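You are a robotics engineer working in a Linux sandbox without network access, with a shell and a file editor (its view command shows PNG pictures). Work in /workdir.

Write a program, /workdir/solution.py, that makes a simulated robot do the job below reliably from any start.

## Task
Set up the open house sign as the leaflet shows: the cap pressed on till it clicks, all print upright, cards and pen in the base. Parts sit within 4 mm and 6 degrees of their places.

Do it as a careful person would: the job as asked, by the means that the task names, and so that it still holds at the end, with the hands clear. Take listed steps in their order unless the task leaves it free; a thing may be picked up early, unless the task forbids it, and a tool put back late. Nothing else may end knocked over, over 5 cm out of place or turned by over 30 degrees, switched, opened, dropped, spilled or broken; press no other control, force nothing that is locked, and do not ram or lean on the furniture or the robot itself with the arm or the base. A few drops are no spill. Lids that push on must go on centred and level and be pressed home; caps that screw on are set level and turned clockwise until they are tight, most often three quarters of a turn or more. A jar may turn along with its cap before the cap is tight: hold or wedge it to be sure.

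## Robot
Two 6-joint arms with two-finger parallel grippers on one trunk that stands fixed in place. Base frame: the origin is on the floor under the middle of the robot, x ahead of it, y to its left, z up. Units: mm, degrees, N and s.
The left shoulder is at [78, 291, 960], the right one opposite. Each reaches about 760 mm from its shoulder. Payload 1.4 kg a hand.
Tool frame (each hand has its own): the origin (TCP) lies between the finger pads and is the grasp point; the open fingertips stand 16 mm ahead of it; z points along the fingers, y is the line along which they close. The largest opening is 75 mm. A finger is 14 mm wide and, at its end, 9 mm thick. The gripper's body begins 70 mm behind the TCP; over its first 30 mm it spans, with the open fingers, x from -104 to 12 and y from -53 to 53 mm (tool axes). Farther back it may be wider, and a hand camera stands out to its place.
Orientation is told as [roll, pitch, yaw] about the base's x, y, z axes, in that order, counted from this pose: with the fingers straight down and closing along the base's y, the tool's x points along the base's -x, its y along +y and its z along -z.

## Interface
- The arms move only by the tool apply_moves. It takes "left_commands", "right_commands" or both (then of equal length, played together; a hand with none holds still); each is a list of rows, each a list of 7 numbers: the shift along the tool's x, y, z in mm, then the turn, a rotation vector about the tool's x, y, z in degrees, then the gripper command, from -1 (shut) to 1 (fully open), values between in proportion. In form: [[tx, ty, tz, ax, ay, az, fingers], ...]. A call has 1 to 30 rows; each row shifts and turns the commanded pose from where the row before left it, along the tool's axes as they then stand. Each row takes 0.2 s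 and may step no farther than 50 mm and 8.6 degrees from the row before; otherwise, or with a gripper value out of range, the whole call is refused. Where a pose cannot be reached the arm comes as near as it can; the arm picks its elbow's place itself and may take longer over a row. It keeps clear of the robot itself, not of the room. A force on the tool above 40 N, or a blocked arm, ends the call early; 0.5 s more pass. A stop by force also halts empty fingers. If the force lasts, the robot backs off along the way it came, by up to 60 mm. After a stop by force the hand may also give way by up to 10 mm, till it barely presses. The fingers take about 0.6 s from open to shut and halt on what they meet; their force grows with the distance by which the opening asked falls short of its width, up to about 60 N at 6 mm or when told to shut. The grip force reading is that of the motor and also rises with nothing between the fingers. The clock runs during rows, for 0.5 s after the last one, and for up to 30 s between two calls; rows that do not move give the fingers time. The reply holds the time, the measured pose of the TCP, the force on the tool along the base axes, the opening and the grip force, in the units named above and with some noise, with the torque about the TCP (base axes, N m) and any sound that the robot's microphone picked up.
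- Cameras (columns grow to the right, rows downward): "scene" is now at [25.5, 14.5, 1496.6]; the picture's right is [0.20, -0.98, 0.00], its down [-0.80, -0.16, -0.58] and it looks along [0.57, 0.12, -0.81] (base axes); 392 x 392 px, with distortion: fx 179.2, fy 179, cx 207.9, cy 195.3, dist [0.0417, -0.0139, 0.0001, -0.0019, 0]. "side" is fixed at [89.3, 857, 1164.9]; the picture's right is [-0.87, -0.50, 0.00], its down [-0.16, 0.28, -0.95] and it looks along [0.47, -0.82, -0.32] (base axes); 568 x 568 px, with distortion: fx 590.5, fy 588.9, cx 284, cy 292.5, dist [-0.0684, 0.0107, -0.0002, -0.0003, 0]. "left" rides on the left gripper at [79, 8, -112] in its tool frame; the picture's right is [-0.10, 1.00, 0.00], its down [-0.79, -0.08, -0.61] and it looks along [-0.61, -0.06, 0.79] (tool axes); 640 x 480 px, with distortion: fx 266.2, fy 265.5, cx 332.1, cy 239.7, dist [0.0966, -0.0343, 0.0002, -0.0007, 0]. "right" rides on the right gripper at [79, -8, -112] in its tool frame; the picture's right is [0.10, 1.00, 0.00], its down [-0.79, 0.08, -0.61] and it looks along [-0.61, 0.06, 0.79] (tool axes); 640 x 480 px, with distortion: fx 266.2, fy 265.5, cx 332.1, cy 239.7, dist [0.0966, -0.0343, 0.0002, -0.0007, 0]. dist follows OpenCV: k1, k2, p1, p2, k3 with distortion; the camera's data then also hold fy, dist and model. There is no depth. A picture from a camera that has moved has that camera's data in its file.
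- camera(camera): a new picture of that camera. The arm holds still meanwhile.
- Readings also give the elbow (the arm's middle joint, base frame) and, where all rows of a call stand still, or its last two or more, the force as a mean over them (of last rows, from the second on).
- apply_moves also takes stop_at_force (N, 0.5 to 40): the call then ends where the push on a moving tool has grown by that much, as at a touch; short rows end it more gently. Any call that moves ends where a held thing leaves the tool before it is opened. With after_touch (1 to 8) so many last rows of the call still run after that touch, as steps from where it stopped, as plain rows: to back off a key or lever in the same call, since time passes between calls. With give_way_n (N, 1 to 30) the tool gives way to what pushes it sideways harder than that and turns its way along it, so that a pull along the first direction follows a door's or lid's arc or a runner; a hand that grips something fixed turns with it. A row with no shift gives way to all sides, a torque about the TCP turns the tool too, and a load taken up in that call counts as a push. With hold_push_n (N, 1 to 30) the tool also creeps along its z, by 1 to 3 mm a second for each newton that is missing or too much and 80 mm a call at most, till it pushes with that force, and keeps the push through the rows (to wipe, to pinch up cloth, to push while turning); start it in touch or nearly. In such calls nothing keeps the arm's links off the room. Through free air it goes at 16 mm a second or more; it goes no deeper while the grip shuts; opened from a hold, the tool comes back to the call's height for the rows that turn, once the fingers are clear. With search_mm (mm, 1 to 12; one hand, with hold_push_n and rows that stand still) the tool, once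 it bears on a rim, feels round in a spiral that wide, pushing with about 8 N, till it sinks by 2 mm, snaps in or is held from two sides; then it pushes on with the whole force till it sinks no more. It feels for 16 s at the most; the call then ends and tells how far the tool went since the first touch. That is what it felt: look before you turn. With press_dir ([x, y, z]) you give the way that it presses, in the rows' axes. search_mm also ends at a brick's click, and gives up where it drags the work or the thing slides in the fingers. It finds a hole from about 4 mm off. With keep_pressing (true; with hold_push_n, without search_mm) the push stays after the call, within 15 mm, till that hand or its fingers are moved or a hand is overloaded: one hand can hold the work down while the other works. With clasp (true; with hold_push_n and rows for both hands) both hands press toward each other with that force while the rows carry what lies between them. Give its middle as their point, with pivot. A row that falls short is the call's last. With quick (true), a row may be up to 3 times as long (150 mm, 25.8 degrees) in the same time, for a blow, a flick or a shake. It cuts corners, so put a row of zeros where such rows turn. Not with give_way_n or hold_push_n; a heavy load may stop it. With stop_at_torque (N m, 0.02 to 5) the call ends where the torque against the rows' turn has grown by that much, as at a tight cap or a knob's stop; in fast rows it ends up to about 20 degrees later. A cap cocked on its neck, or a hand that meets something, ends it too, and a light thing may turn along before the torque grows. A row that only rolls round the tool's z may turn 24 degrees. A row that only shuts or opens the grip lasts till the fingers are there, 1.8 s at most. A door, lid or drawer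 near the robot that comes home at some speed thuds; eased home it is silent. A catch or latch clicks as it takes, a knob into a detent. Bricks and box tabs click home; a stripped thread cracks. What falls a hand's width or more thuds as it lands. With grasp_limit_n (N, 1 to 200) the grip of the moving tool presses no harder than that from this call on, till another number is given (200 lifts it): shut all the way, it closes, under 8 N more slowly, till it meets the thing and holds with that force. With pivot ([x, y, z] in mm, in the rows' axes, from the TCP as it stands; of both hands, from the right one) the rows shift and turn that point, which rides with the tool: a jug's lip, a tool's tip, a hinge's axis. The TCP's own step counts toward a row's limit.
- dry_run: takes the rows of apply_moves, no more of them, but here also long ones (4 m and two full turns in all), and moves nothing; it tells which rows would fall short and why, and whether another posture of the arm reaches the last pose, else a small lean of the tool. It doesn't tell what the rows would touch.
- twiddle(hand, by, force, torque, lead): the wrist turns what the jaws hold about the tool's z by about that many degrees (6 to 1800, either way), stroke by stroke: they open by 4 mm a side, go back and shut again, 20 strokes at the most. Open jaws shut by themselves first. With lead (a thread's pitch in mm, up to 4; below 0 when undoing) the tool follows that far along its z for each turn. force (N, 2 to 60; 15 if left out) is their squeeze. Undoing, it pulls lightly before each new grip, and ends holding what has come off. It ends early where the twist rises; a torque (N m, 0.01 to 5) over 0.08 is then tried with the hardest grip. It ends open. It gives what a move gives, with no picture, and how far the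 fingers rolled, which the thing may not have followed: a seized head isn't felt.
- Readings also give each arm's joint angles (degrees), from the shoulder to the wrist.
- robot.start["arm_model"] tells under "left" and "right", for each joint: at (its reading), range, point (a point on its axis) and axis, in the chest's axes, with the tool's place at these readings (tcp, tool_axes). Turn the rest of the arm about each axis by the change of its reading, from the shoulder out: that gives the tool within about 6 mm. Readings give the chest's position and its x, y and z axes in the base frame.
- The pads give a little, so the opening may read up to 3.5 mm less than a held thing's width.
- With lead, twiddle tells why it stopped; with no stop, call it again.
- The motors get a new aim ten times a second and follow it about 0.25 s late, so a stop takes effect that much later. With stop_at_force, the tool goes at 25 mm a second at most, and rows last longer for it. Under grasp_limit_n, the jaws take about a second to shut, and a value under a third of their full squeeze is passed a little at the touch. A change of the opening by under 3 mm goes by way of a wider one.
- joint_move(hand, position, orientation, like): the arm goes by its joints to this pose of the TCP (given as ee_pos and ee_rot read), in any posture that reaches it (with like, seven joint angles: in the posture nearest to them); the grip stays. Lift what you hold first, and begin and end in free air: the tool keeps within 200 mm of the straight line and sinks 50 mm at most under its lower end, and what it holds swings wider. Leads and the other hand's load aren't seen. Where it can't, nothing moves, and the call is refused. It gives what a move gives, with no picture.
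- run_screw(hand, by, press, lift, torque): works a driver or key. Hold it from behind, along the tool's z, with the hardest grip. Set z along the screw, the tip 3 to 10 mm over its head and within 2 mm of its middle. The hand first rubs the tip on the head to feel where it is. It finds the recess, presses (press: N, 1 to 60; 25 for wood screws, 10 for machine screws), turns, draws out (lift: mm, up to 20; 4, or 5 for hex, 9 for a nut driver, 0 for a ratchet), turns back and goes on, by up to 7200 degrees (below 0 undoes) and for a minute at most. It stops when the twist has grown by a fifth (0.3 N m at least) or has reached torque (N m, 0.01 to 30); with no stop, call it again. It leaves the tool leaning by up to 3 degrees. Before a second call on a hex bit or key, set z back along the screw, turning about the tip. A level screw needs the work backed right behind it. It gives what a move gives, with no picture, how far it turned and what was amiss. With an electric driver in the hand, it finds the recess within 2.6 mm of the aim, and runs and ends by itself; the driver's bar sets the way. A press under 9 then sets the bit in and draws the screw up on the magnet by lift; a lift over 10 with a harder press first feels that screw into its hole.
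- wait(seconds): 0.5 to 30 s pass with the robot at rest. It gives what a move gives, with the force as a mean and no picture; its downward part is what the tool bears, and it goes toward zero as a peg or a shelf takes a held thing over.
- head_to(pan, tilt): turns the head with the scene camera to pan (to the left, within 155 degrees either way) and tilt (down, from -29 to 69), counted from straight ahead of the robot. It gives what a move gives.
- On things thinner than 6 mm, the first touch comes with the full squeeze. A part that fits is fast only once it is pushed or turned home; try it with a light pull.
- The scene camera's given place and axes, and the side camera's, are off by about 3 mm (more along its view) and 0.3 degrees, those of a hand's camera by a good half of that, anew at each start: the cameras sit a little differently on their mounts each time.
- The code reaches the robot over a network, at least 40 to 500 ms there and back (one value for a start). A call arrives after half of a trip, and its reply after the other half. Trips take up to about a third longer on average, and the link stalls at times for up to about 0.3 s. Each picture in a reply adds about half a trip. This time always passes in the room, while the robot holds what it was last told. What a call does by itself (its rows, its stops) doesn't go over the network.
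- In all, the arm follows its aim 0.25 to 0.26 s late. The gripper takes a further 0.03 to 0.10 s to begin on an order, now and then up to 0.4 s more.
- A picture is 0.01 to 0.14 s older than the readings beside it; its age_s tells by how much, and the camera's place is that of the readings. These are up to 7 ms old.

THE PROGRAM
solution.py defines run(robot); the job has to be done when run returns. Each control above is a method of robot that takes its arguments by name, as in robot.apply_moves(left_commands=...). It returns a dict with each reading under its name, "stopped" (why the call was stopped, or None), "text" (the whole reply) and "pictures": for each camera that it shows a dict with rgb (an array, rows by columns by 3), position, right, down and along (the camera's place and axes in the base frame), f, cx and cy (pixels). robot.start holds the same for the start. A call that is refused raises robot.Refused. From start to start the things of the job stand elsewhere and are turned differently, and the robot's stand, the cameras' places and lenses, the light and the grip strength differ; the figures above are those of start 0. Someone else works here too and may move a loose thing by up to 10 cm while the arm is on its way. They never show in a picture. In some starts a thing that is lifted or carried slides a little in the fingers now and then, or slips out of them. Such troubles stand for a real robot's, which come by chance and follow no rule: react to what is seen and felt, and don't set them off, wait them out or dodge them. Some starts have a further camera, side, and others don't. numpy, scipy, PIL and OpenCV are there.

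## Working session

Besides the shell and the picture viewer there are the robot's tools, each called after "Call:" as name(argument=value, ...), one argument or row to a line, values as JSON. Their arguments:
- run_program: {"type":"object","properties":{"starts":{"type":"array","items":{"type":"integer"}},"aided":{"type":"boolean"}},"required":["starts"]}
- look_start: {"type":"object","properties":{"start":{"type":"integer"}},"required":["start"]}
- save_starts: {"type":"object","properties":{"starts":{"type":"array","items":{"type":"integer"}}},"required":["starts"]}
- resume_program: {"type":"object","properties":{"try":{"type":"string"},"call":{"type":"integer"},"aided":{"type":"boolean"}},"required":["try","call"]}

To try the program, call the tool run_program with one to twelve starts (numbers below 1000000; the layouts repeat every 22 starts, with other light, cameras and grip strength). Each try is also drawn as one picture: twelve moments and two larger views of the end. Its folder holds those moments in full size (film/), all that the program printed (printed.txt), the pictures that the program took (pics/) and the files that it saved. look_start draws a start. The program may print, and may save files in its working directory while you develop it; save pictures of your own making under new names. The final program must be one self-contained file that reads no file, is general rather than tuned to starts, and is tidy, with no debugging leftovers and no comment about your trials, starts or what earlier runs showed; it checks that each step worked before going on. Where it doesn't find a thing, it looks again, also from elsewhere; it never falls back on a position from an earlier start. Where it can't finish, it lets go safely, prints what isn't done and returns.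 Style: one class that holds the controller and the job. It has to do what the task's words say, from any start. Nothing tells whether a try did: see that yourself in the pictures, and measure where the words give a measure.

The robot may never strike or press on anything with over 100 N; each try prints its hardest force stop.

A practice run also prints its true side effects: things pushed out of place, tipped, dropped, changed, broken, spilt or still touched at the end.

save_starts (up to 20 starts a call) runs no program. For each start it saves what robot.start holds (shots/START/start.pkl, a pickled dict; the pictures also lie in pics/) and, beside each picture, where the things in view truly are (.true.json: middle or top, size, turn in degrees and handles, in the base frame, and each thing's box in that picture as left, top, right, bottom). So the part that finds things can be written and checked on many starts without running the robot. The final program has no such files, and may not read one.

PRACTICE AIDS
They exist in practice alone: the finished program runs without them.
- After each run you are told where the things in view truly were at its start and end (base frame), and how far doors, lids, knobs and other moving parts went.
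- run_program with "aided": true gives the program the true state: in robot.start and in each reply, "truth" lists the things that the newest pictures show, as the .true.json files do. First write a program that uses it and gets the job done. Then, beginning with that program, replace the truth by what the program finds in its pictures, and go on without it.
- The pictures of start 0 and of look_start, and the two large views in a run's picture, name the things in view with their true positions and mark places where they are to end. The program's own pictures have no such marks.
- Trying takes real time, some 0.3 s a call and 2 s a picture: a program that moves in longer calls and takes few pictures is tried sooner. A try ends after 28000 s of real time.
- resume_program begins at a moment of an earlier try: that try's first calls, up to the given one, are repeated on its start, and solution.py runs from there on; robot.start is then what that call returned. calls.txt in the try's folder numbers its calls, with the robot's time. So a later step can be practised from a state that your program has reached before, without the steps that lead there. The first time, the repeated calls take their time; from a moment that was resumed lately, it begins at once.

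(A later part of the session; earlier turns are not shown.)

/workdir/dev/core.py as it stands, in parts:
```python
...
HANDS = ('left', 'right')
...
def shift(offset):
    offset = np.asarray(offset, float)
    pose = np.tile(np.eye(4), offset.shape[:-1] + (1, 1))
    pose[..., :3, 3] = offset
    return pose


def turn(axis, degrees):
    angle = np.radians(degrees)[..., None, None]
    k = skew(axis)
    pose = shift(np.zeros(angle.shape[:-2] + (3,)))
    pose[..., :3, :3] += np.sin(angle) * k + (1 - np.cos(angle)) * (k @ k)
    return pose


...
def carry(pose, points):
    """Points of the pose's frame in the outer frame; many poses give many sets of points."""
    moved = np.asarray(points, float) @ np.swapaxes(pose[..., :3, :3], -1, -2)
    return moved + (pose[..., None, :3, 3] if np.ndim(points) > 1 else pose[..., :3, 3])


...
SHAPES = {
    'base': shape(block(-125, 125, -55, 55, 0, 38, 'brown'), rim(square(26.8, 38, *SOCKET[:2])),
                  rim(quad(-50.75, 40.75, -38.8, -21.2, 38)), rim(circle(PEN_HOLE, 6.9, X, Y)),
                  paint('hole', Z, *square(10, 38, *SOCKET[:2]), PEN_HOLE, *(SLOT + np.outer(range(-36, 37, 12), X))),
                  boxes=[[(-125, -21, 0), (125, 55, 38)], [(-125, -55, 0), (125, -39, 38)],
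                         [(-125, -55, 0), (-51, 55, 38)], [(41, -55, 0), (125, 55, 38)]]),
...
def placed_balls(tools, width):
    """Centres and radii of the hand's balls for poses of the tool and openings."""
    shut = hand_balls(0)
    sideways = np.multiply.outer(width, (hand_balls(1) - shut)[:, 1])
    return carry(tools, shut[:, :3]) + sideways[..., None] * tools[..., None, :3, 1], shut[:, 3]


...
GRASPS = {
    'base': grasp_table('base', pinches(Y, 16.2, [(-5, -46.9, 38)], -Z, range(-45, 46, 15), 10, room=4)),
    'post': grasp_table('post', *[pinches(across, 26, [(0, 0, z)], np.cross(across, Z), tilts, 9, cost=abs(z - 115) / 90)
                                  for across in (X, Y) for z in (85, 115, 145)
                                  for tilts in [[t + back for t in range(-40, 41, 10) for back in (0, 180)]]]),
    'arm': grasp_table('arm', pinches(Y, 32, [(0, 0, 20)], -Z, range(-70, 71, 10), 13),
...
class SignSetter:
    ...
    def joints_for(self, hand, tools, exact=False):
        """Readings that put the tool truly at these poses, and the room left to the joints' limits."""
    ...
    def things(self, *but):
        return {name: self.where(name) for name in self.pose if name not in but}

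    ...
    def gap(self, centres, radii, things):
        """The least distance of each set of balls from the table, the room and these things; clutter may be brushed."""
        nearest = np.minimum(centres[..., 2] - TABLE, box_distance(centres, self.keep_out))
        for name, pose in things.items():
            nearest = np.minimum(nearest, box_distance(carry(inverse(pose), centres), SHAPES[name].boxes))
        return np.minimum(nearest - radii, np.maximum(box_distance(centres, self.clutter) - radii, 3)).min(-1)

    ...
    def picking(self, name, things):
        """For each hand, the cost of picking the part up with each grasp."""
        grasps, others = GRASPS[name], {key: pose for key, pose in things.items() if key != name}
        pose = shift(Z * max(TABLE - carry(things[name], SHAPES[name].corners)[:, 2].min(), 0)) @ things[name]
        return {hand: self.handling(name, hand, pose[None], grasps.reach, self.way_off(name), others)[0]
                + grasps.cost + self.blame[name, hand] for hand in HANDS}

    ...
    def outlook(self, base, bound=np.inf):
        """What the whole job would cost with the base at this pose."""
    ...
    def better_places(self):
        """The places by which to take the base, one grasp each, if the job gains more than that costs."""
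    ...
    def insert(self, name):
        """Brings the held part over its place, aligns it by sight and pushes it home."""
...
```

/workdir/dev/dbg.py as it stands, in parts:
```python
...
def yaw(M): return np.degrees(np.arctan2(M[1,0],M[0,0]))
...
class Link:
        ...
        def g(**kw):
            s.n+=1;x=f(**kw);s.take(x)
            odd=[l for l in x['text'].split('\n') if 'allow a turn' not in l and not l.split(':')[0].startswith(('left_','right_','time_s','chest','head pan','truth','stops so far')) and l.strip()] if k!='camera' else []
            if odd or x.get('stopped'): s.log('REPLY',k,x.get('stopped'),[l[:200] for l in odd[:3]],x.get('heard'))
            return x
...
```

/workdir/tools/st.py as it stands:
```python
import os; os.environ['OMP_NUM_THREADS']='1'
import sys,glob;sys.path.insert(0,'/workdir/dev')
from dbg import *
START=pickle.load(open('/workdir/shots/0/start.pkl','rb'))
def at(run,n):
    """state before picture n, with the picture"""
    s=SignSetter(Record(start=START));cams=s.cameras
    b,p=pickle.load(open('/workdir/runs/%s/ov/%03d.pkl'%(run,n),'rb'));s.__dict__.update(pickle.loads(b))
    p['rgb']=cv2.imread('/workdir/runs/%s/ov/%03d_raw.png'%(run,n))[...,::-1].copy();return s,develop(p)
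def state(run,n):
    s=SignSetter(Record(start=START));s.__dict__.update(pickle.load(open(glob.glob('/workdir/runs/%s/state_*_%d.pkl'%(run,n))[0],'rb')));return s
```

Call:
run_program(
  starts=[380,381,382,383,384,385],
)

```text
start 380: the program ran to its end; ended at 1974 s after 800 calls; force stops 0; side effects: none; picture: runs/041_start380/film.png
truly, at the start (base frame, mm): sign base middle [555.0, 35.0, 759.0], turned 57.0 degrees; sign post middle [527.0, 226.0, 753.0], turned -96.0 degrees; sign arm middle [559.0, 299.0, 763.0], turned 3.0 degrees; sign panel middle [624.0, -213.0, 815.0], turned -96.0 degrees; open house strip middle [569.0, -207.0, 767.0], turned -96.0 degrees; business card pack middle [375.0, -55.0, 748.0], turned -96.0 degrees; pen middle [457.0, -296.0, 756.0], turned -109.0 degrees; post cap middle [373.0, 320.0, 758.0], turned 16.0 degrees; pen rest middle [457.0, -296.0, 747.0], turned -109.0 degrees
truly, at the end (base frame, mm): sign base middle [594.0, -3.0, 769.0], turned 66.0 degrees; sign post middle [539.0, -67.0, 888.0], turned -114.0 degrees; sign arm middle [579.0, 14.0, 975.0], turned 66.0 degrees; sign panel middle [624.0, -214.0, 815.0], turned -96.0 degrees; open house strip middle [569.0, -210.0, 767.0], turned -96.0 degrees; business card pack middle [375.0, -55.0, 748.0], turned -96.0 degrees; pen middle [457.0, -296.0, 756.0], turned -109.0 degrees; post cap middle [541.0, -56.0, 1017.0], turned 156.0 degrees; silk gladiolus middle [474.0, 525.0, 776.0], turned -90.0 degrees; silk gladiolus middle [474.0, 600.0, 776.0], turned -90.0 degrees; stem rest middle [466.0, 600.0, 759.0], turned -90.0 degrees; silk gladiolus middle [474.0, 675.0, 776.0], turned -90.0 degrees; pen rest middle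 [457.0, -296.0, 747.0], turned -109.0 degrees
truly, parts that move: chandelier switch turns from -24 (shut) to 24 (open) degrees: 24 at the start, 24 to 24 on the way, 24 at the end
Setback with the base: stopped in row 1 (right hand): the held thing left the tool; the commanded pose is now the measured one.
Setback with the cap: too many grasps.
Setback with the cap: too many grasps.
Setback with the cap: too many grasps.
Setback with the cap: it is not where it was.
Setback with the cap: the hand does not get there.
Setback with the panel: no way to bring it to its place.
Setback with the panel: no way to bring it to its place.
Setback with the panel: no way to bring it to its place.
Setback with the panel: no way to bring it to its place.
Setback with the panel: no way to bring it to its place.
Setback with the panel: no way to bring it to its place.
Setback with the panel: no way to bring it to its place.
Setback with the panel: no way to bring it to its place.
Setback with the panel: no way to bring it to its place.
Setback with the panel: no way to bring it to its place.
Not in place: panel, strip, cards, pen.

start 381: the program ran to its end; ended at 1165 s after 500 calls; force stops 0; side effects: none; picture: runs/041_start381/film.png
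truly, at the start (base frame, mm): sign base middle [414.0, 217.0, 759.0], turned 54.0 degrees; sign post middle [445.0, 390.0, 753.0], turned -94.0 degrees; sign arm middle [449.0, 471.0, 763.0], turned -6.0 degrees; sign panel middle [649.0, 13.0, 815.0], turned -82.0 degrees; open house strip middle [594.0, 5.0, 767.0], turned -82.0 degrees; business card pack middle [504.0, -53.0, 748.0], turned -96.0 degrees; pen middle [444.0, -180.0, 756.0], turned -101.0 degrees; post cap middle [390.0, 573.0, 758.0], turned -93.0 degrees; pen rest middle [444.0, -180.0, 747.0], turned -101.0 degrees
truly, at the end (base frame, mm): sign base middle [419.0, 125.0, 759.0], turned -64.0 degrees; sign post middle [400.0, 214.0, 873.0], turned -154.0 degrees; sign arm middle [432.0, 135.0, 966.0], turned -64.0 degrees; sign panel middle [443.0, 106.0, 893.0], turned -64.0 degrees; open house strip middle [451.0, 109.0, 987.0], turned -64.0 degrees; business card pack middle [391.0, 116.0, 789.0], turned -64.0 degrees; pen middle [435.0, 21.0, 812.0], turned -9.0 degrees; post cap middle [401.0, 212.0, 1002.0], turned -153.0 degrees; silk gladiolus middle [474.0, 675.0, 776.0], turned -90.0 degrees; silk gladiolus middle [474.0, 750.0, 776.0], turned -90.0 degrees; stem rest middle [466.0, 750.0, 759.0], turned -90.0 degrees
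truly, parts that move: chandelier switch turns from -24 (shut) to 24 (open) degrees: 24 at the start, 24 to 24 on the way, 24 at the end
Setback with the cards: stopped in row 10 (right hand): the held thing left the tool; the commanded pose is now the measured one.
The sign is set up.

start 382: the program ran to its end; ended at 1229 s after 487 calls; force stops 0; side effects: none; picture: runs/041_start382/film.png
truly, at the start (base frame, mm): sign base middle [463.0, 206.0, 759.0], turned -152.0 degrees; sign post middle [433.0, 368.0, 753.0], turned -84.0 degrees; sign arm middle [542.0, 443.0, 763.0], turned 2.0 degrees; sign panel middle [576.0, -27.0, 815.0], turned -68.0 degrees; open house strip middle [524.0, -48.0, 767.0], turned -68.0 degrees; business card pack middle [376.0, 24.0, 748.0], turned -92.0 degrees; pen middle [345.0, -147.0, 756.0], turned -122.0 degrees; post cap middle [345.0, 514.0, 758.0], turned 39.0 degrees; pen rest middle [345.0, -147.0, 747.0], turned -122.0 degrees
truly, at the end (base frame, mm): sign base middle [504.0, 209.0, 759.0], turned -35.0 degrees; sign post middle [443.0, 278.0, 873.0], turned -125.0 degrees; sign arm middle [509.0, 225.0, 966.0], turned -35.0 degrees; sign panel middle [534.0, 205.0, 893.0], turned -35.0 degrees; open house strip middle [540.0, 211.0, 987.0], turned -35.0 degrees; business card pack middle [483.0, 188.0, 789.0], turned -35.0 degrees; pen middle [566.0, 127.0, 812.0], turned -61.0 degrees; post cap middle [445.0, 276.0, 1002.0], turned -35.0 degrees; silk gladiolus middle [474.0, 675.0, 776.0], turned -90.0 degrees; silk gladiolus middle [474.0, 750.0, 776.0], turned -90.0 degrees; stem rest middle [466.0, 750.0, 759.0], turned -90.0 degrees
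truly, parts that move: chandelier switch turns from -24 (shut) to 24 (open) degrees: 24 at the start, 24 to 24 on the way, 24 at the end
The sign is set up.

start 383: the program ran to its end; ended at 1364 s after 558 calls; force stops 0; side effects: none; picture: runs/041_start383/film.png
truly, at the start (base frame, mm): sign base middle [506.0, 53.0, 759.0], turned 111.0 degrees; sign post middle [598.0, 226.0, 753.0], turned -91.0 degrees; sign arm middle [545.0, 308.0, 763.0], turned 11.0 degrees; sign panel middle [662.0, -213.0, 815.0], turned -90.0 degrees; open house strip middle [606.0, -212.0, 767.0], turned -90.0 degrees; business card pack middle [466.0, -186.0, 748.0], turned -108.0 degrees; pen middle [502.0, -300.0, 756.0], turned -77.0 degrees; post cap middle [444.0, 430.0, 758.0], turned 164.0 degrees; pen rest middle [502.0, -300.0, 747.0], turned -77.0 degrees
truly, at the end (base frame, mm): sign base middle [537.0, 53.0, 759.0], turned -39.0 degrees; sign post middle [482.0, 125.0, 873.0], turned -129.0 degrees; sign arm middle [544.0, 68.0, 966.0], turned -39.0 degrees; sign panel middle [566.0, 46.0, 893.0], turned -39.0 degrees; open house strip middle [573.0, 51.0, 987.0], turned -39.0 degrees; business card pack middle [513.0, 34.0, 789.0], turned -39.0 degrees; pen middle [598.0, -34.0, 812.0], turned 14.0 degrees; post cap middle [483.0, 124.0, 1002.0], turned 142.0 degrees; silk gladiolus middle [574.0, 525.0, 776.0], turned -90.0 degrees; stem rest middle [566.0, 600.0, 759.0], turned -90.0 degrees; silk gladiolus middle [574.0, 600.0, 776.0], turned -90.0 degrees; pen rest middle [502.0, -300.0, 747.0], turned -77.0 degrees; silk gladiolus middle [574.0, 675.0, 776.0], turned -90.0 degrees
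Setback with the base: stopped in row 13 (left hand): the held thing left the tool; the commanded pose is now the measured one.
Setback with the cards: it is not where it was.
The sign is set up.

start 384: the program ran to its end; ended at 1232 s after 517 calls; force stops 0; side effects: none; picture: runs/041_start384/film.png
truly, at the start (base frame, mm): sign base middle [513.0, 95.0, 759.0], turned -93.0 degrees; sign post middle [514.0, 323.0, 753.0], turned -77.0 degrees; sign arm middle [313.0, 281.0, 763.0], turned -87.0 degrees; sign panel middle [581.0, -220.0, 815.0], turned -105.0 degrees; open house strip middle [526.0, -206.0, 767.0], turned -105.0 degrees; business card pack middle [337.0, -18.0, 748.0], turned -65.0 degrees; pen middle [351.0, -165.0, 756.0], turned -121.0 degrees; post cap middle [421.0, 484.0, 758.0], turned 105.0 degrees; pen rest middle [351.0, -165.0, 747.0], turned -121.0 degrees; slotted holder middle [553.0, -213.0, 749.0], turned -105.0 degrees
truly, at the end (base frame, mm): sign base middle [448.0, 2.0, 759.0], turned -87.0 degrees; sign post middle [466.0, 91.0, 873.0], turned -87.0 degrees; sign arm middle [464.0, 7.0, 966.0], turned -87.0 degrees; sign panel middle [462.0, -25.0, 893.0], turned -87.0 degrees; open house strip middle [471.0, -26.0, 987.0], turned -87.0 degrees; business card pack middle [418.0, 5.0, 789.0], turned -87.0 degrees; pen middle [423.0, -100.0, 812.0], turned -72.0 degrees; post cap middle [466.0, 89.0, 1002.0], turned 3.0 degrees; silk gladiolus middle [474.0, 575.0, 776.0], turned -90.0 degrees; silk gladiolus middle [474.0, 650.0, 776.0], turned -90.0 degrees; stem rest middle [466.0, 650.0, 759.0], turned -90.0 degrees; silk gladiolus middle [474.0, 725.0, 776.0], turned -90.0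 degrees
Setback with the post: it is not where it was.
Setback with the strip: the way is out of reach.
Setback with the cards: stopped in row 8 (right hand): the held thing left the tool; the commanded pose is now the measured one.
Setback with the cards: the base has been moved.
The sign is set up.

start 385: the program ran to its end; ended at 1288 s after 531 calls; force stops 0; side effects: none; picture: runs/041_start385/film.png
truly, at the start (base frame, mm): sign base middle [433.0, 212.0, 759.0], turned -147.0 degrees; sign post middle [423.0, 362.0, 753.0], turned -90.0 degrees; sign arm middle [504.0, 454.0, 763.0], turned 0.0 degrees; sign panel middle [607.0, -24.0, 815.0], turned -88.0 degrees; open house strip middle [551.0, -26.0, 767.0], turned -88.0 degrees; business card pack middle [414.0, -20.0, 748.0], turned -126.0 degrees; pen middle [391.0, -164.0, 756.0], turned -69.0 degrees; post cap middle [479.0, 600.0, 758.0], turned -81.0 degrees; pen rest middle [391.0, -164.0, 747.0], turned -69.0 degrees
truly, at the end (base frame, mm): sign base middle [413.0, 198.0, 759.0], turned -149.0 degrees; sign post middle [500.0, 225.0, 873.0], turned -149.0 degrees; sign arm middle [425.0, 186.0, 966.0], turned -149.0 degrees; sign panel middle [397.0, 174.0, 893.0], turned -149.0 degrees; open house strip middle [399.0, 164.0, 987.0], turned -149.0 degrees; business card pack middle [403.0, 227.0, 789.0], turned -149.0 degrees; pen middle [311.0, 174.0, 812.0], turned -2.0 degrees; post cap middle [498.0, 224.0, 1002.0], turned -57.0 degrees; silk gladiolus middle [477.0, 678.0, 777.0], turned -90.0 degrees; silk gladiolus middle [474.0, 751.0, 776.0], turned -90.0 degrees; stem rest middle [466.0, 750.0, 759.0], turned -90.0 degrees
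truly, parts that move: chandelier switch turns from -24 (shut) to 24 (open) degrees: 24 at the start, 24 to 24 on the way, 24 at the end
Setback with the arm: it is not where it was.
The sign is set up.
```

View /workdir/runs/041_start380/film.png

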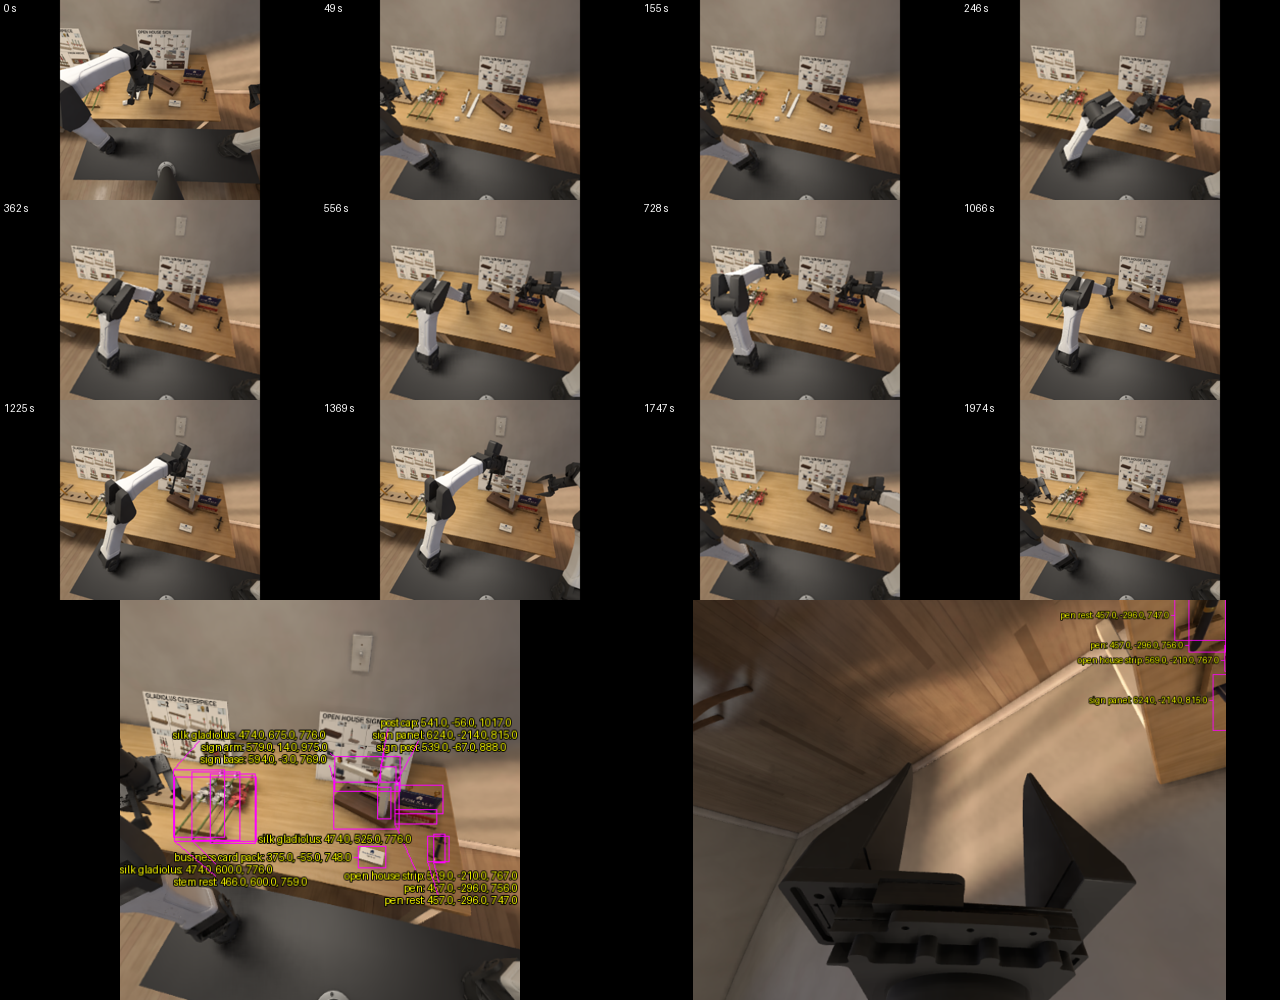

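```bash
cd /workdir; cat tools/pics.py; sed -n 20,100p runs/041_start380/calls.txt | cut -c1-150; ls runs/041_start380/pics | grep png | head -60 | tr '\n' ' '
```

```text
import sys,glob,cv2,numpy as np
# pics.py run cols calls... : the raw pictures
run,cols=sys.argv[1],int(sys.argv[2]);t=[];W=1280//cols
for n in sys.argv[3:]:
    for f in glob.glob('/workdir/runs/%s/pics/%03d_*.png'%(run,int(n))):
        im=cv2.imread(f);im=im if 'scene' in f else im[::-1,::-1]
        im=cv2.resize(np.ascontiguousarray(im),(W,W*3//4),interpolation=cv2.INTER_AREA);cv2.putText(im,f.split('/')[-1][:-4],(4,18),0,.6,(0,255,255),2);t.append(im)
while len(t)%cols: t.append(t[0]*0)
cv2.imwrite('/workdir/view/a.png',np.vstack([np.hstack(t[i:i+cols]) for i in range(0,len(t),cols)]))
20 36.5 s apply_moves
21 36.6 s camera
22 49.4 s apply_moves
23 49.4 s camera
24 74.3 s apply_moves
25 74.4 s camera
26 111.0 s apply_moves
27 111.1 s camera
28 113.3 s apply_moves
29 113.4 s camera
30 115.8 s apply_moves
31 115.9 s camera
32 117.8 s apply_moves
33 121.1 s apply_moves
34 121.2 s camera
35 124.2 s apply_moves
36 125.2 s apply_moves
37 126.0 s joint_move
38 126.8 s joint_move
39 128.0 s apply_moves
40 129.4 s apply_moves
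41 136.1 s apply_moves
42 136.9 s apply_moves
43 141.7 s apply_moves
44 141.8 s camera
45 145.0 s apply_moves
46 145.1 s camera
47 148.7 s apply_moves
48 148.7 s camera
49 151.7 s apply_moves
50 151.8 s camera
51 155.2 s apply_moves
52 159.6 s apply_moves
53 159.7 s camera
54 163.3 s apply_moves
55 163.4 s camera
56 167.7 s apply_moves
57 167.7 s camera
58 170.4 s apply_moves
59 170.5 s camera
60 190.9 s apply_moves
61 193.5 s apply_moves
62 193.6 s camera
63 202.1 s apply_moves
64 205.1 s apply_moves
65 205.2 s camera
66 207.6 s apply_moves
67 207.6 s camera
68 210.2 s apply_moves
69 210.2 s camera
70 212.1 s apply_moves
71 215.1 s apply_moves
72 215.2 s camera
73 222.6 s apply_moves
74 224.2 s apply_moves
75 230.7 s apply_moves
76 234.0 s apply_moves
77 237.2 s apply_moves
78 237.3 s camera
79 246.2 s apply_moves
80 246.3 s camera
81 248.5 s apply_moves
82 248.6 s camera
83 249.1 s camera
84 251.1 s apply_moves
85 253.2 s apply_moves
86 254.8 s apply_moves
87 256.4 s apply_moves
88 256.5 s camera
89 257.0 s camera
90 259.3 s apply_moves
91 260.9 s apply_moves
92 262.5 s apply_moves
93 268.4 s apply_moves
94 270.0 s apply_moves
95 272.0 s apply_moves
96 273.7 s apply_moves
97 275.7 s apply_moves
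98 277.7 s apply_moves
99 277.8 s camera
100 278.2 s camera
000_left.png 000_right.png 000_scene.png 000_side.png 007_left.png 009_left.png 012_left.png 014_left.png 018_right.png 021_right.png 023_right.png 026_right.png 029_scene.png 032_right.png 035_right.png 037_right.png 039_right.png 043_right.png 055_left.png 058_left.png 060_left.png 062_left.png 066_right.png 068_right.png 071_right.png 073_right.png 077_right.png 081_left.png 083_left.png 085_left.png 089_left.png 096_left.png 099_right.png 101_left.png 102_right.png 107_left.png 108_right.png 120_left.png 121_right.png 124_left.png 125_right.png 130_left.png 132_left.png 134_left.png 138_left.png 144_left.png 149_left.png 153_left.png 155_left.png 157_left.png 159_left.png 162_left.png 167_left.png 170_left.png 173_right.png 176_right.png 177_left.png 179_right.png 180_left.png 182_right.png 
```

```bash
cd /workdir; python tools/pics.py 041_start380 3 39 43 55 58 68 71 73 77 29; cat runs/041_start380/pics/058_left.json | head -c 600; grep -n "'leaflet'" -A6 src/b_shapes.py | head -20
```

```text
{"position": [344.5, 225.0, 1116.6], "right": [-0.0684, 0.9821, -0.1756], "down": [0.6778, 0.1748, 0.7141], "along": [0.7321, -0.0702, -0.6775], "f": 266.2, "cx": 332.1, "cy": 239.7, "fy": 265.5, "dist": [0.0966, -0.0343, 0.0002, -0.0007, 0], "model": "radial", "age_s": 0.095}114:    'leaflet': shape(block(-210, 210, 0, 3, 0, 304, None, outline=True),
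115-                     paint('paper', -Y, *[(x, 0, z) for x in (-200, -150, -60, -20) for z in range(15, 100, 20)],
116-                           *[(x, 0, z) for x in (-203, 203) for z in range(20, 300, 30)]),
117-                     paint('brown', -Y, *[(x, 0, z) for x in (45, 70, 150, 175) for z in (22, 34, 72)]),
118-                     piece(marks=dots([(x, 0, -14) for x in range(-200, 201, 25)]
119-                                      + [(x, 0, z) for x in (-220, 220) for z in range(20, 300, 30)], 'paper', -Y, Y))),
120-    'panel': shape(block(-80, 80, -1.5, 1.5, 0, 104.5, 'navy', outline=True),
```

View /workdir/view/a.png

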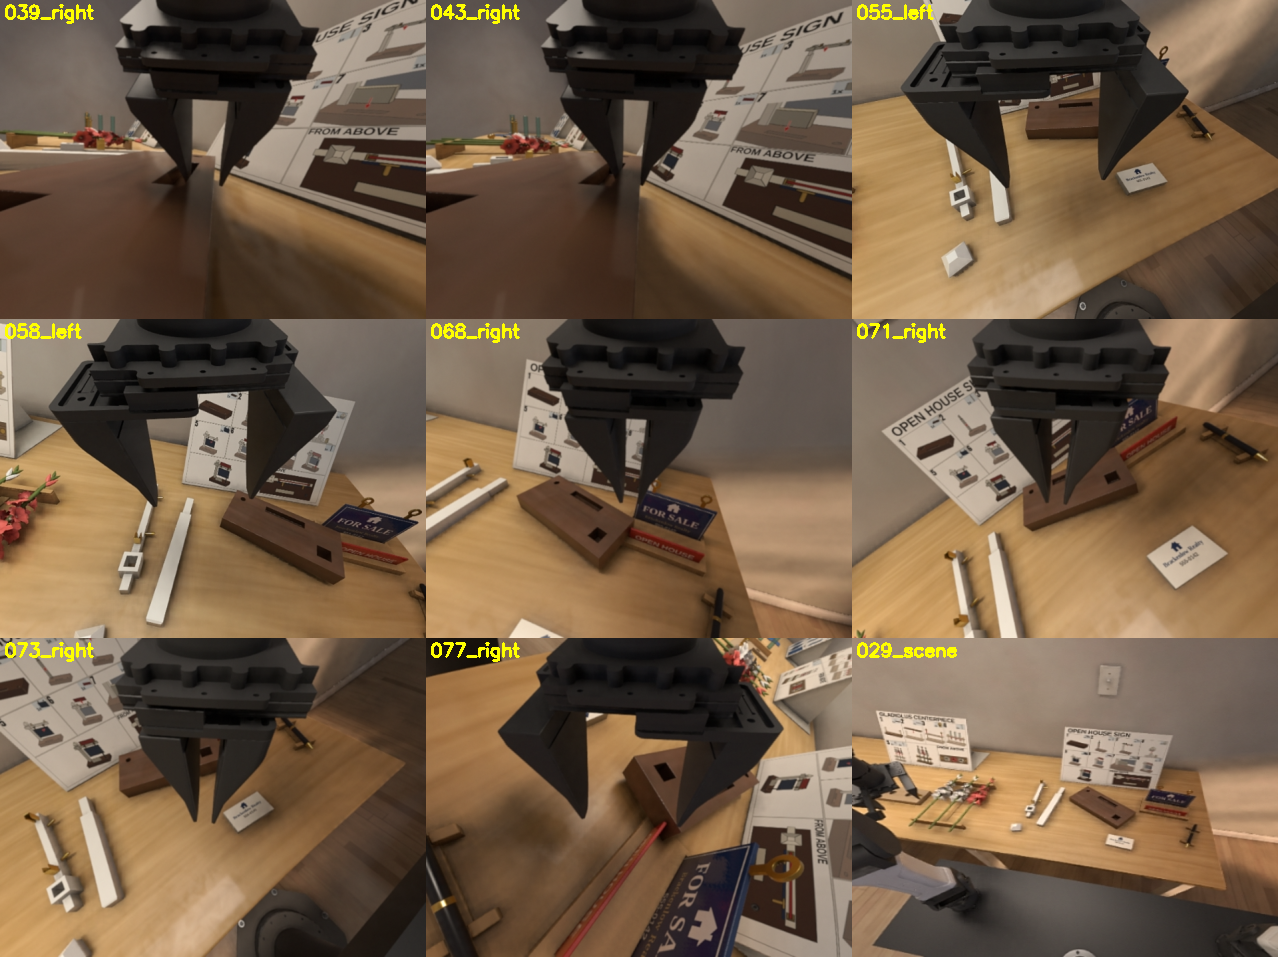

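```bash
cd /workdir; sed -n 1,113p src/b_shapes.py; for r in runs/*_start*/; do n=${r##*start}; n=${n%/}; [ $((n%22)) = 6 ] && ls $r/state_found* 2>/dev/null; done
```

```text
# ---------------------------------------------------------------- shapes
# A part's frame has x to the right, y to the back and z up, as it stands in the finished sign.

# Brightness, warmth and redness beside the table's, as logarithms: means, then spreads.
COLOURS = {'table': ((.03, 0, -.01), (.25, .07, .025)), 'paper': ((.25, -.38, -.02), (.42, .15, .04)),
           'brown': ((-.62, .06, .12), (.33, .15, .05)), 'hole': ((-1.45, .08, .2), (.5, .25, .1)),
           'gold': ((-.4, .45, -.06), (.4, .35, .08)), 'black': ((-1.25, -.3, .03), (.35, .18, .06)),
           'navy': ((-.85, -.7, .14), (.35, .22, .13)), 'red': ((-.75, .7, .65), (.35, .25, .2))}
HUES = list(COLOURS) + ['white']


def quad(x0, x1, y0, y1, z):
    return np.array([[x0, y0, z], [x1, y0, z], [x1, y1, z], [x0, y1, z]], float)


def square(width, z, x=0, y=0):
    return quad(x - width / 2, x + width / 2, y - width / 2, y + width / 2, z)


def circle(centre, radius, u, v):
    angles = np.arange(12) * np.pi / 6
    return centre + radius * 1.023 * (np.outer(np.cos(angles), u) + np.outer(np.sin(angles), v))


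def edge(a, b, face=0 * Z, other_face=0 * Z, radii=(0, 0), outline=False):
    """A row: the ends, the normals of the faces beside it, a rod's radii, whether only an outline shows."""
    return np.r_[a, b, face, other_face, radii, outline]


def dots(points, colour, face, other_face=None):
    """Rows: a place and its colour. With two faces, a place beside their edge that lacks the colour."""
    rest = np.r_[face, face if other_face is None else other_face, HUES.index(colour), other_face is None]
    return [np.r_[point, rest] for point in points]


def piece(edges=(), solids=(), boxes=(), marks=()):
    return Record(edges=list(edges), solids=list(solids), boxes=list(boxes), dots=list(marks))


def prism(low, high, colour=None, draw='bottom top sides', outline=False):
    """The convex solid between two quads."""
    corners = np.vstack([low, high])
    faces = [low, high] + [np.array([low[i - 1], low[i], high[i], high[i - 1]]) for i in range(4)]
    normals = [unit(np.cross(f[2] - f[0], f[3] - f[1])) for f in faces]
    normals = [n * np.sign(n @ (f.mean(0) - corners.mean(0))) for n, f in zip(normals, faces)]
    made = piece(solids=[[np.r_[n, n @ f[0]] for n, f in zip(normals, faces)]],
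                 boxes=[[corners.min(0), corners.max(0)]])

    def fractions(a, b):
        count = min(int(np.linalg.norm(b - a) / 22) + 1, 6)
        return (np.arange(count)[:, None] + .5) / count

    for i in range(4):
        for kind, a, b, m, n in (('bottom', low[i - 1], low[i], 0, 2 + i), ('top', high[i - 1], high[i], 1, 2 + i),
                                 ('sides', low[i], high[i], 2 + i, 2 + (i + 1) % 4)):
            if kind in draw:
                made.edges.append(edge(a, b, normals[m], normals[n], outline=outline))
            if colour and (kind in draw or not draw):
                beside = a + (b - a) * fractions(a, b) + 4 * (normals[m] + normals[n])
                made.dots += dots(beside, colour, normals[m], normals[n])
    for f, n in zip(faces, normals):
        if colour and min(np.linalg.norm(f[1] - f[0]), np.linalg.norm(f[2] - f[1])) > 8:
            made.dots += dots([(f[0] * (1 - s) + f[1] * s) * (1 - t) + (f[3] * (1 - s) + f[2] * s) * t
                               for s in fractions(f[0], f[1]) for t in fractions(f[1], f[2])], colour, n)
    return made


def block(x0, x1, y0, y1, z0, z1, *args, **kwargs):
    return prism(quad(x0, x1, y0, y1, z0), quad(x0, x1, y0, y1, z1), *args, **kwargs)


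def rim(corners, face=Z):
    return piece(edge(a, b, face, face) for a, b in zip(corners, np.roll(corners, 1, 0)))


def rod(points, *radii):
    radii = np.broadcast_to(radii, 2)
    return piece(edge(a, b, radii=radii * s) for a, b in zip(points, points[1:]) for s in (1, -1))


def paint(colour, face, *points):
    return piece(marks=dots(points, colour, face))


def shape(*pieces, boxes=None):
    """Edges and coloured dots for the cameras, solids that hide things, boxes and balls that collide."""
    made = Record(**{key: np.array([row for p in pieces for row in getattr(p, key)], float)
                     for key in ('edges', 'solids', 'boxes', 'dots')})
    if boxes is not None:
        made.boxes = np.array(boxes, float)
    made.dots = made.dots.reshape(-1, 11)
    depth = (np.einsum('sfk,nk->nsf', made.solids[..., :3], made.dots[:, :3]) - made.solids[..., 3]).max(2)
    made.dots = made.dots[np.where(made.dots[:, 10] > 0, depth.min(1) > -.5, depth.min(1) > 3)]
    low, high = made.boxes[:, 0].min(0), made.boxes[:, 1].max(0)
    made.centre = (low + high) / 2
    made.corners = np.array([c for box in made.boxes for c in itertools.product(*box.T)])
    made.points = np.unique([p for a, b in made.boxes for p in itertools.product(
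        *[np.linspace(s, t, int((t - s) / 40) + 2) for s, t in zip(a, b)])], axis=0)
    return made


SOCKET = np.array([-90, 22, 38.])
SLOT = np.array([-5, -30, 38.])
PEN_HOLE = np.array([100, -30, 38.])
RINGS = np.array([[-50, 0, 127.], [50, 0, 127.]])
PEGS = np.array([[[x, -7, 12], [x, -27, 17.5]] for x in (65, 165)])

SHAPES = {
    'base': shape(block(-125, 125, -55, 55, 0, 38, 'brown'), rim(square(26.8, 38, *SOCKET[:2])),
                  rim(quad(-50.75, 40.75, -38.8, -21.2, 38)), rim(circle(PEN_HOLE, 6.9, X, Y)),
                  paint('hole', Z, *square(10, 38, *SOCKET[:2]), PEN_HOLE, *(SLOT + np.outer(range(-36, 37, 12), X))),
                  boxes=[[(-125, -21, 0), (125, 55, 38)], [(-125, -55, 0), (125, -39, 38)],
                         [(-125, -55, 0), (-51, 55, 38)], [(41, -55, 0), (125, 55, 38)]]),
runs/025_start6//state_found_26.pkl
runs/031_start270//state_found_23.pkl
runs/039_start358//state_found_23.pkl
```

```bash
cd /workdir; sed -n 99,165p src/a_geom.py; sed -n 113,200p src/b_shapes.py
```

```text
# ---------------------------------------------------------------- the arms

SIDE = {'left': -1, 'right': 1}
SHOULDER = {hand: np.array([60., -300. * side, 960.]) for hand, side in SIDE.items()}
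LINKS = np.array([[0, 0, 0], [20, 0, 0], [0, 0, 264], [-60, 0, 245], [0, 0, 74], [0, 0, 0.]])
TCP = np.array([44, 0, 166.3])
LIMITS = np.array([[-148, 173], [-88, 118], [2, 175], [-88, 88], [2, 178], [-118, 118.]])
STIFFNESS = np.array([80, 80, 80, 10, 10, 10.])           # N m per radian
FRICTION = np.array([[.4, .33, .3, 1.1, .97, .85], [0, .135, .14, .2, 0, 0]])   # degrees of lag: plain, per N m
JERK = np.array([.12, .27, .35, .28, .15, .17])           # degrees by which a sticking joint misses its aim
URGE = np.array([.6, 1, 1, 2, 1.5, 1.5])                  # degrees by which a joint that falls short may aim farther
SWEEP = np.array([1, 1, .7, .4, .4, .2])                  # how much a degree of each joint moves the arm
FINGERS_DOWN = np.diag([-1., 1., -1.])
FINGERTIP = 16.
OPEN = 75.


def chain(hand, q):
    """The tool's pose, and a point and the axis of each joint, for joint angles q."""
    side = SIDE[hand]
    pose = shift(SHOULDER[hand])
    points, axes = [], []
    for j, axis in enumerate((Z * side, Y, Y, Y, X * side, Z * side)):
        pose = pose @ shift(LINKS[j]) @ turn(axis, q[..., j] - (90 if j == 4 else 0))
        points.append(pose[..., :3, 3])
        axes.append(pose[..., :3, :3] @ axis)
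    return pose @ shift(TCP), np.stack(points, -2), np.stack(axes, -2)


def jacobian(hand, q, point):
    """Speed of a point that rides with the tool, and the tool's spin, per radian of each joint."""
    _, points, axes = chain(hand, q)
    return np.vstack([np.cross(axes, point - points).T, axes.T])


def solve_joints(hand, pose):
    """Joint angles for poses of the tool, and the mm that the elbow could still stretch."""
    mirror = np.array([1, SIDE[hand], 1])
    x, z = pose[..., :3, 0] * mirror, pose[..., :3, 2] * mirror
    wrist = (pose[..., :3, 3] - SHOULDER[hand]) * mirror - TCP[2] * z - TCP[0] * x
    pan = np.arctan2(wrist[..., 1], wrist[..., 0])
    c, s = np.cos(pan), np.sin(pan)
    (z_out, z_side), (x_out, x_side) = [(v[..., 0] * c + v[..., 1] * s, v[..., 1] * c - v[..., 0] * s)
                                        for v in (z, x)]
    pitch = np.arctan2(-z[..., 2], z_out)
    swing = -np.arcsin(np.clip(z_side, -1, 1))
    c, s = np.cos(pitch), np.sin(pitch)
    roll = np.arctan2((x_out * c - x[..., 2] * s) * np.sin(swing) + x_side * np.cos(swing),
                      -x_out * s - x[..., 2] * c)
    out = np.hypot(wrist[..., 0], wrist[..., 1]) - LINKS[1, 0] - LINKS[4, 2] * c
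    up = wrist[..., 2] + LINKS[4, 2] * s
    upper, fore, span = LINKS[2, 2], np.linalg.norm(LINKS[3]), np.hypot(out, up)
    bend = np.arccos(np.clip((span ** 2 - upper ** 2 - fore ** 2) / (2 * upper * fore), -1, 1))
    lift = np.arctan2(out, up) - np.arctan2(fore * np.sin(bend), upper + fore * np.cos(bend))
    elbow = bend + np.arctan2(-LINKS[3, 0], LINKS[3, 2])
    q = np.stack([pan, lift, elbow, pitch + np.pi / 2 - lift - elbow, swing + np.pi / 2, roll], -1)
    return np.degrees(q), upper + fore - span


def gravity_torque(points, axes, tool):
    """The arm's own weight about each joint, N m."""
    masses = ((1, 1.2, points[..., 1:3, :].mean(-2)), (2, 1., points[..., 2:4, :].mean(-2)),
              (4, .5, points[..., 4, :]), (5, .9, carry(tool, (-44, 0, -100))))
    return sum((np.arange(6) <= last) * (np.cross(centre[..., None, :] - points, -Z) * axes).sum(-1) * kg * 9.81e-3
               for last, kg, centre in masses)


                         [(-125, -55, 0), (-51, 55, 38)], [(41, -55, 0), (125, 55, 38)]]),
    'leaflet': shape(block(-210, 210, 0, 3, 0, 304, None, outline=True),
                     paint('paper', -Y, *[(x, 0, z) for x in (-200, -150, -60, -20) for z in range(15, 100, 20)],
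                           *[(x, 0, z) for x in (-203, 203) for z in range(20, 300, 30)]),
                     paint('brown', -Y, *[(x, 0, z) for x in (45, 70, 150, 175) for z in (22, 34, 72)]),
                     piece(marks=dots([(x, 0, -14) for x in range(-200, 201, 25)]
                                      + [(x, 0, z) for x in (-220, 220) for z in range(20, 300, 30)], 'paper', -Y, Y))),
    'panel': shape(block(-80, 80, -1.5, 1.5, 0, 104.5, 'navy', outline=True),
                   *[rod(circle(ring, 8.3, X, Z)[np.arange(-2, 9)], 2.5) for ring in RINGS],
                   *[rod([ring - 21 * Z, ring - 12 * Z], 4) for ring in RINGS],
                   paint('gold', -Y, *[ring + offset for ring in RINGS for offset in (8.4 * X, -8.4 * X, -14 * Z)]),
                   boxes=[[(-80, -2.5, 0), (80, 2.5, 105)]] + [[r + (-11, -2.5, -22), r + (11, 2.5, 11)] for r in RINGS]),
    'strip': shape(block(-75, 75, -2, 2, 0, 42, 'red', outline=True)),
    'arm': shape(prism(square(32, 0), square(32, 35), 'white'), rim(square(19, 35)),
                 block(-40, -15, -7, 7, 0, 23.7, 'white'), block(15, 205, -7, 7, 0, 23.7, 'white'),
                 *[block(x, x + 13, -5.5, 5.5, 24, 46, 'gold', '') for x in (36.5, 181)],
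                 *[rod(peg, 2.9) for peg in PEGS],
                 piece(boxes=[[peg.min(0) - (3, 0, 3), peg.max(0) + (3, 0, 3)] for peg in PEGS])),
    'post': shape(prism(square(22.5, 0), square(25.9, 2), None, 'bottom'), prism(square(25.9, 2), square(25.9, 200), 'white'),
                  prism(square(17.9, 199), square(17.9, 253), 'white', 'top sides'),
                  prism(square(17.9, 253), square(15, 255), None, 'top')),
    'cards': shape(block(-44.5, 44.5, -8, 8, 0, 51, 'white'), paint('navy', -Y, (0, -8, 41), (-2, -8, 40), (2, -8, 40))),
    'pen': shape(rod([Z, 9 * Z], 1.2, 4), rod([9 * Z, 18 * Z], 4, 5.75), rod([18 * Z, 127 * Z], 5.75), rod([128 * Z, 133 * Z], 5.3, 2.8),
                 piece(edge(z * Z + 5.4 * v - 2.5 * u, z * Z + 5.4 * v + 2.5 * u, v, v)
                       for u, v in ((X, Y), (X, -Y), (Y, X), (Y, -X)) for z in (18, 77.5, 83.3)),
                 prism(square(9, 19), square(9, 132), None, ''), prism(square(2, 0), square(9, 19), None, ''),
                 paint('gold', -Y, (0, -3, 9), (0, -4.6, 80.5), *[(x, -4.3, z) for x in (-2, 2) for z in (12, 15)]),
                 paint('black', -Y, *[(x, -4.6, z) for x in (-2.5, 2.5) for z in (25, 40, 55, 70, 91, 103, 115, 126)]),
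                 piece(marks=dots([(x, 0, z) for x in (-15, 15) for z in (10, 45, 65, 85, 125)]
                                  + [(0, 0, z) for z in (-10, -4, 140, 146)], 'black', -Y, Y))),
    'cap': shape(prism(square(32, 0), square(32, 19), 'white', 'bottom sides'), prism(square(35.7, 18.8), square(35.7, 20.3)),
                 prism(square(35.7, 20.3), square(13, 36), 'white', 'top sides'), rim(square(18.5, 0), -Z),
                 boxes=[[(-half, -half, low), (half, half, high)]
                        for half, low, high in ((16, 0, 19), (17.85, 18.8, 20.3), (12.2, 20, 28.1), (6.5, 28, 36))]),
    'holder': shape(block(-90, 90, -45, 45, 0, 18, None, 'top sides'), rim(quad(-82, 82, 25, 31, 18))),
    'pen rest': shape(block(-24, 24, -43, -34, 0, 15, None, ''), block(-24, 24, 35, 45, 0, 15, None, ''),
                      block(-5, 5, -45, 45, 0, 6, None, '')),
}


def hand_solids(width):
    """What the gripper hides from a camera, in the tool's frame."""
    pieces = [block(-110, 16, -58, 58, -200, -66)]
    for s in (-1, 1):
        def section(x0, x1, thick, z):
            return quad(x0, x1, *sorted((s * (width / 2 - 1.2), s * (width / 2 + thick))), z)
        pieces += [prism(section(-110, 12, 34, -68), section(-38, 9, 18, -14)),
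                   prism(section(-38, 9, 18, -15), section(-7, 8, 7, 18))]
    return np.array([p.solids[0] for p in pieces])


# Balls (x, z, radius) that fill one finger, and balls (x, y, z, radius) for the rest of the hand.
FINGER_BALLS = np.array([[-2, 12.5, 3.5], [2, 12.5, 3.5], [1, 5, 4.5], [-8, 5, 4.5], [0, -5, 6], [-14, -5, 6],
                         [-2, -17, 8], [-28, -18, 8], [-5, -32, 11], [-27, -33, 11], [-48, -34, 10],
                         [-8, -48, 14], [-40, -50, 14], [-70, -52, 14], [-93, -58, 13]])
HAND_BALLS = np.array([[x, y, -76, 20] for x in (-86, -46, -6) for y in (-35, 0, 35)]
                      + [[-44, 0, z, 36] for z in (-105, -135)] + [[85, 0, -122, 26], [48, 0, -120, 12], [15, 0, -120, 12]])


def hand_balls(width):
    x, z, radius = FINGER_BALLS.T
    return np.vstack([np.c_[x, s * (width / 2 + radius), z, radius] for s in (-1, 1)] + [HAND_BALLS])


def arm_balls(hand, points, axes):
    """Centres and radii of balls along the upper arm, the forearm and the wrist, and for the motor beside the wrist."""
    shoulder, elbow, wrist, swing = np.moveaxis(points[..., 1:5, :], -2, 0)
    knee = elbow + .057 * (wrist - elbow) - .231 * np.cross(axes[..., 2, :], wrist - elbow)
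    motor = swing - 66 * SIDE[hand] * axes[..., 4, :]
    balls = ([(.4 * shoulder + .6 * elbow, 50), (elbow, 55), (wrist, 52), (swing, 43), (motor, 43), (.7 * motor + .3 * wrist, 44)]
             + [(knee + (wrist - knee) * share, 46) for share in (0, .22, .44, .64, .83)])
    centres, radii = zip(*balls)
    return np.stack(centres, -2), np.array(radii, float)


def box_distance(points, boxes):
    """Signed distance of points from the nearest of the boxes."""
    nearest = np.inf
    for low, high in boxes:
        out = np.maximum(low - points, points - high)
        deepest = np.maximum(np.maximum(out[..., 0], out[..., 1]), out[..., 2])
        out = np.maximum(out, 0)
        nearest = np.minimum(nearest, np.sqrt(np.einsum('...k,...k->...', out, out)) + np.minimum(deepest, 0))
    return nearest
```

```bash
cd /workdir; cat > /tmp/b1.py <<'E'
import sys;sys.path.insert(0,'/workdir/tools')
from st import *
def make(tilt=5):
    s=state('039_start358',23)
    s.blame={(n,h):0*g.cost for n,g in GRASPS.items() for h in HANDS}
    s.home=s.pose['base'].copy()
    M=turn(Z,66.)@turn(Y,float(tilt));s.pose['base']=shift(np.array([594,-3,769 if tilt else 759.])-carry(M,SHAPES['base'].centre))@M
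    return s
if __name__=='__main__':
    s=make();print({n:(p[:3,3].round(),round(yaw(p))) for n,p in s.pose.items()},s.area)
    for tilt in (5,0):
        s=make(tilt);print(s.picking('base',s.things()),s.outlook(s.pose['base']))
        for h in HANDS:
            T=s.pose['base']@GRASPS['base'].grip
            q,room=s.joints_for(h,T);print(h,room.round())
            c,r=placed_balls(T,GRASPS['base'].opening);print('  gap',s.gap(c,r,s.things('base')).round())
    s.pose['base']=s.home;print([ (p[:2,3].round(),round(yaw(p))) for p in s.better_places()])
E
python /tmp/b1.py; grep -a "PLACE\|TAKE base" runs/039_start358/log.txt runs/031_start270/log.txt | head
```

```text
{'base': (array([593.,  -5., 750.]), 66), 'panel': (array([ 628., -215.,  746.]), -96), 'holder': (array([ 600., -213.,  740.]), -96), 'leaflet': (array([727.,  32., 742.]), -89), 'post': (array([403., 237., 753.]), -96), 'arm': (array([480., 298., 740.]), 3), 'cards': (array([353., -56., 748.]), -96), 'strip': (array([ 573., -210.,  746.]), -96), 'pen': (array([ 397., -279.,  755.]), -109), 'pen rest': (array([ 461., -301.,  740.]), -109), 'cap': (array([376., 317., 740.]), -74)} (array([ 348.1, -337.8]), array([685.5, 338.9]))
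{'left': array([inf, inf, inf, inf, inf, inf, inf, inf, inf, inf]), 'right': array([inf, inf, inf, inf, inf, inf, inf, inf, inf, inf])} inf
left [-74. -68. -63. -71. -61. -66. -62. -63. -63. -65.]
  gap [ 17.  26.  28. -10.  38.  13.  38.  37.  38.  30.]
right [  -9.  -33.  -57.  -25.  -82.  -49. -106.  -74.  -99. -122.]
  gap [ 17.  26.  28. -10.  38.  13.  38.  37.  38.  30.]
{'left': array([inf, inf, inf, inf, inf, inf, inf, inf, inf, inf]), 'right': array([inf, inf, inf, inf, inf, inf, inf, inf, inf, inf])} inf
left [-77. -69. -64. -72. -61. -67. -61. -63. -62. -63.]
  gap [ -6.  28.  25. -10.  28.  -1.  28.  22.  28.  28.]
right [  -1.  -23.  -48.  -17.  -73.  -39.  -97.  -64.  -89. -114.]
  gap [ -6.  28.  25. -10.  28.  -1.  28.  22.  28.  28.]
[(array([478.,  92.]), -15)]
runs/039_start358/log.txt:[23] PLACE [558.5  31.4] 57 inf -> [477.7  91.7] -15 59
runs/039_start358/log.txt:[23] TAKE base right 0
runs/039_start358/log.txt:[256] INPLACE panel False False TRUE [ -1.2 -41.4 -49.8] yaw 0 tilt 0
runs/031_start270/log.txt:[23] PLACE [554.7  37.4] 57 inf -> [473.2  88.2] -16 59
runs/031_start270/log.txt:[23] TAKE base right 0
```

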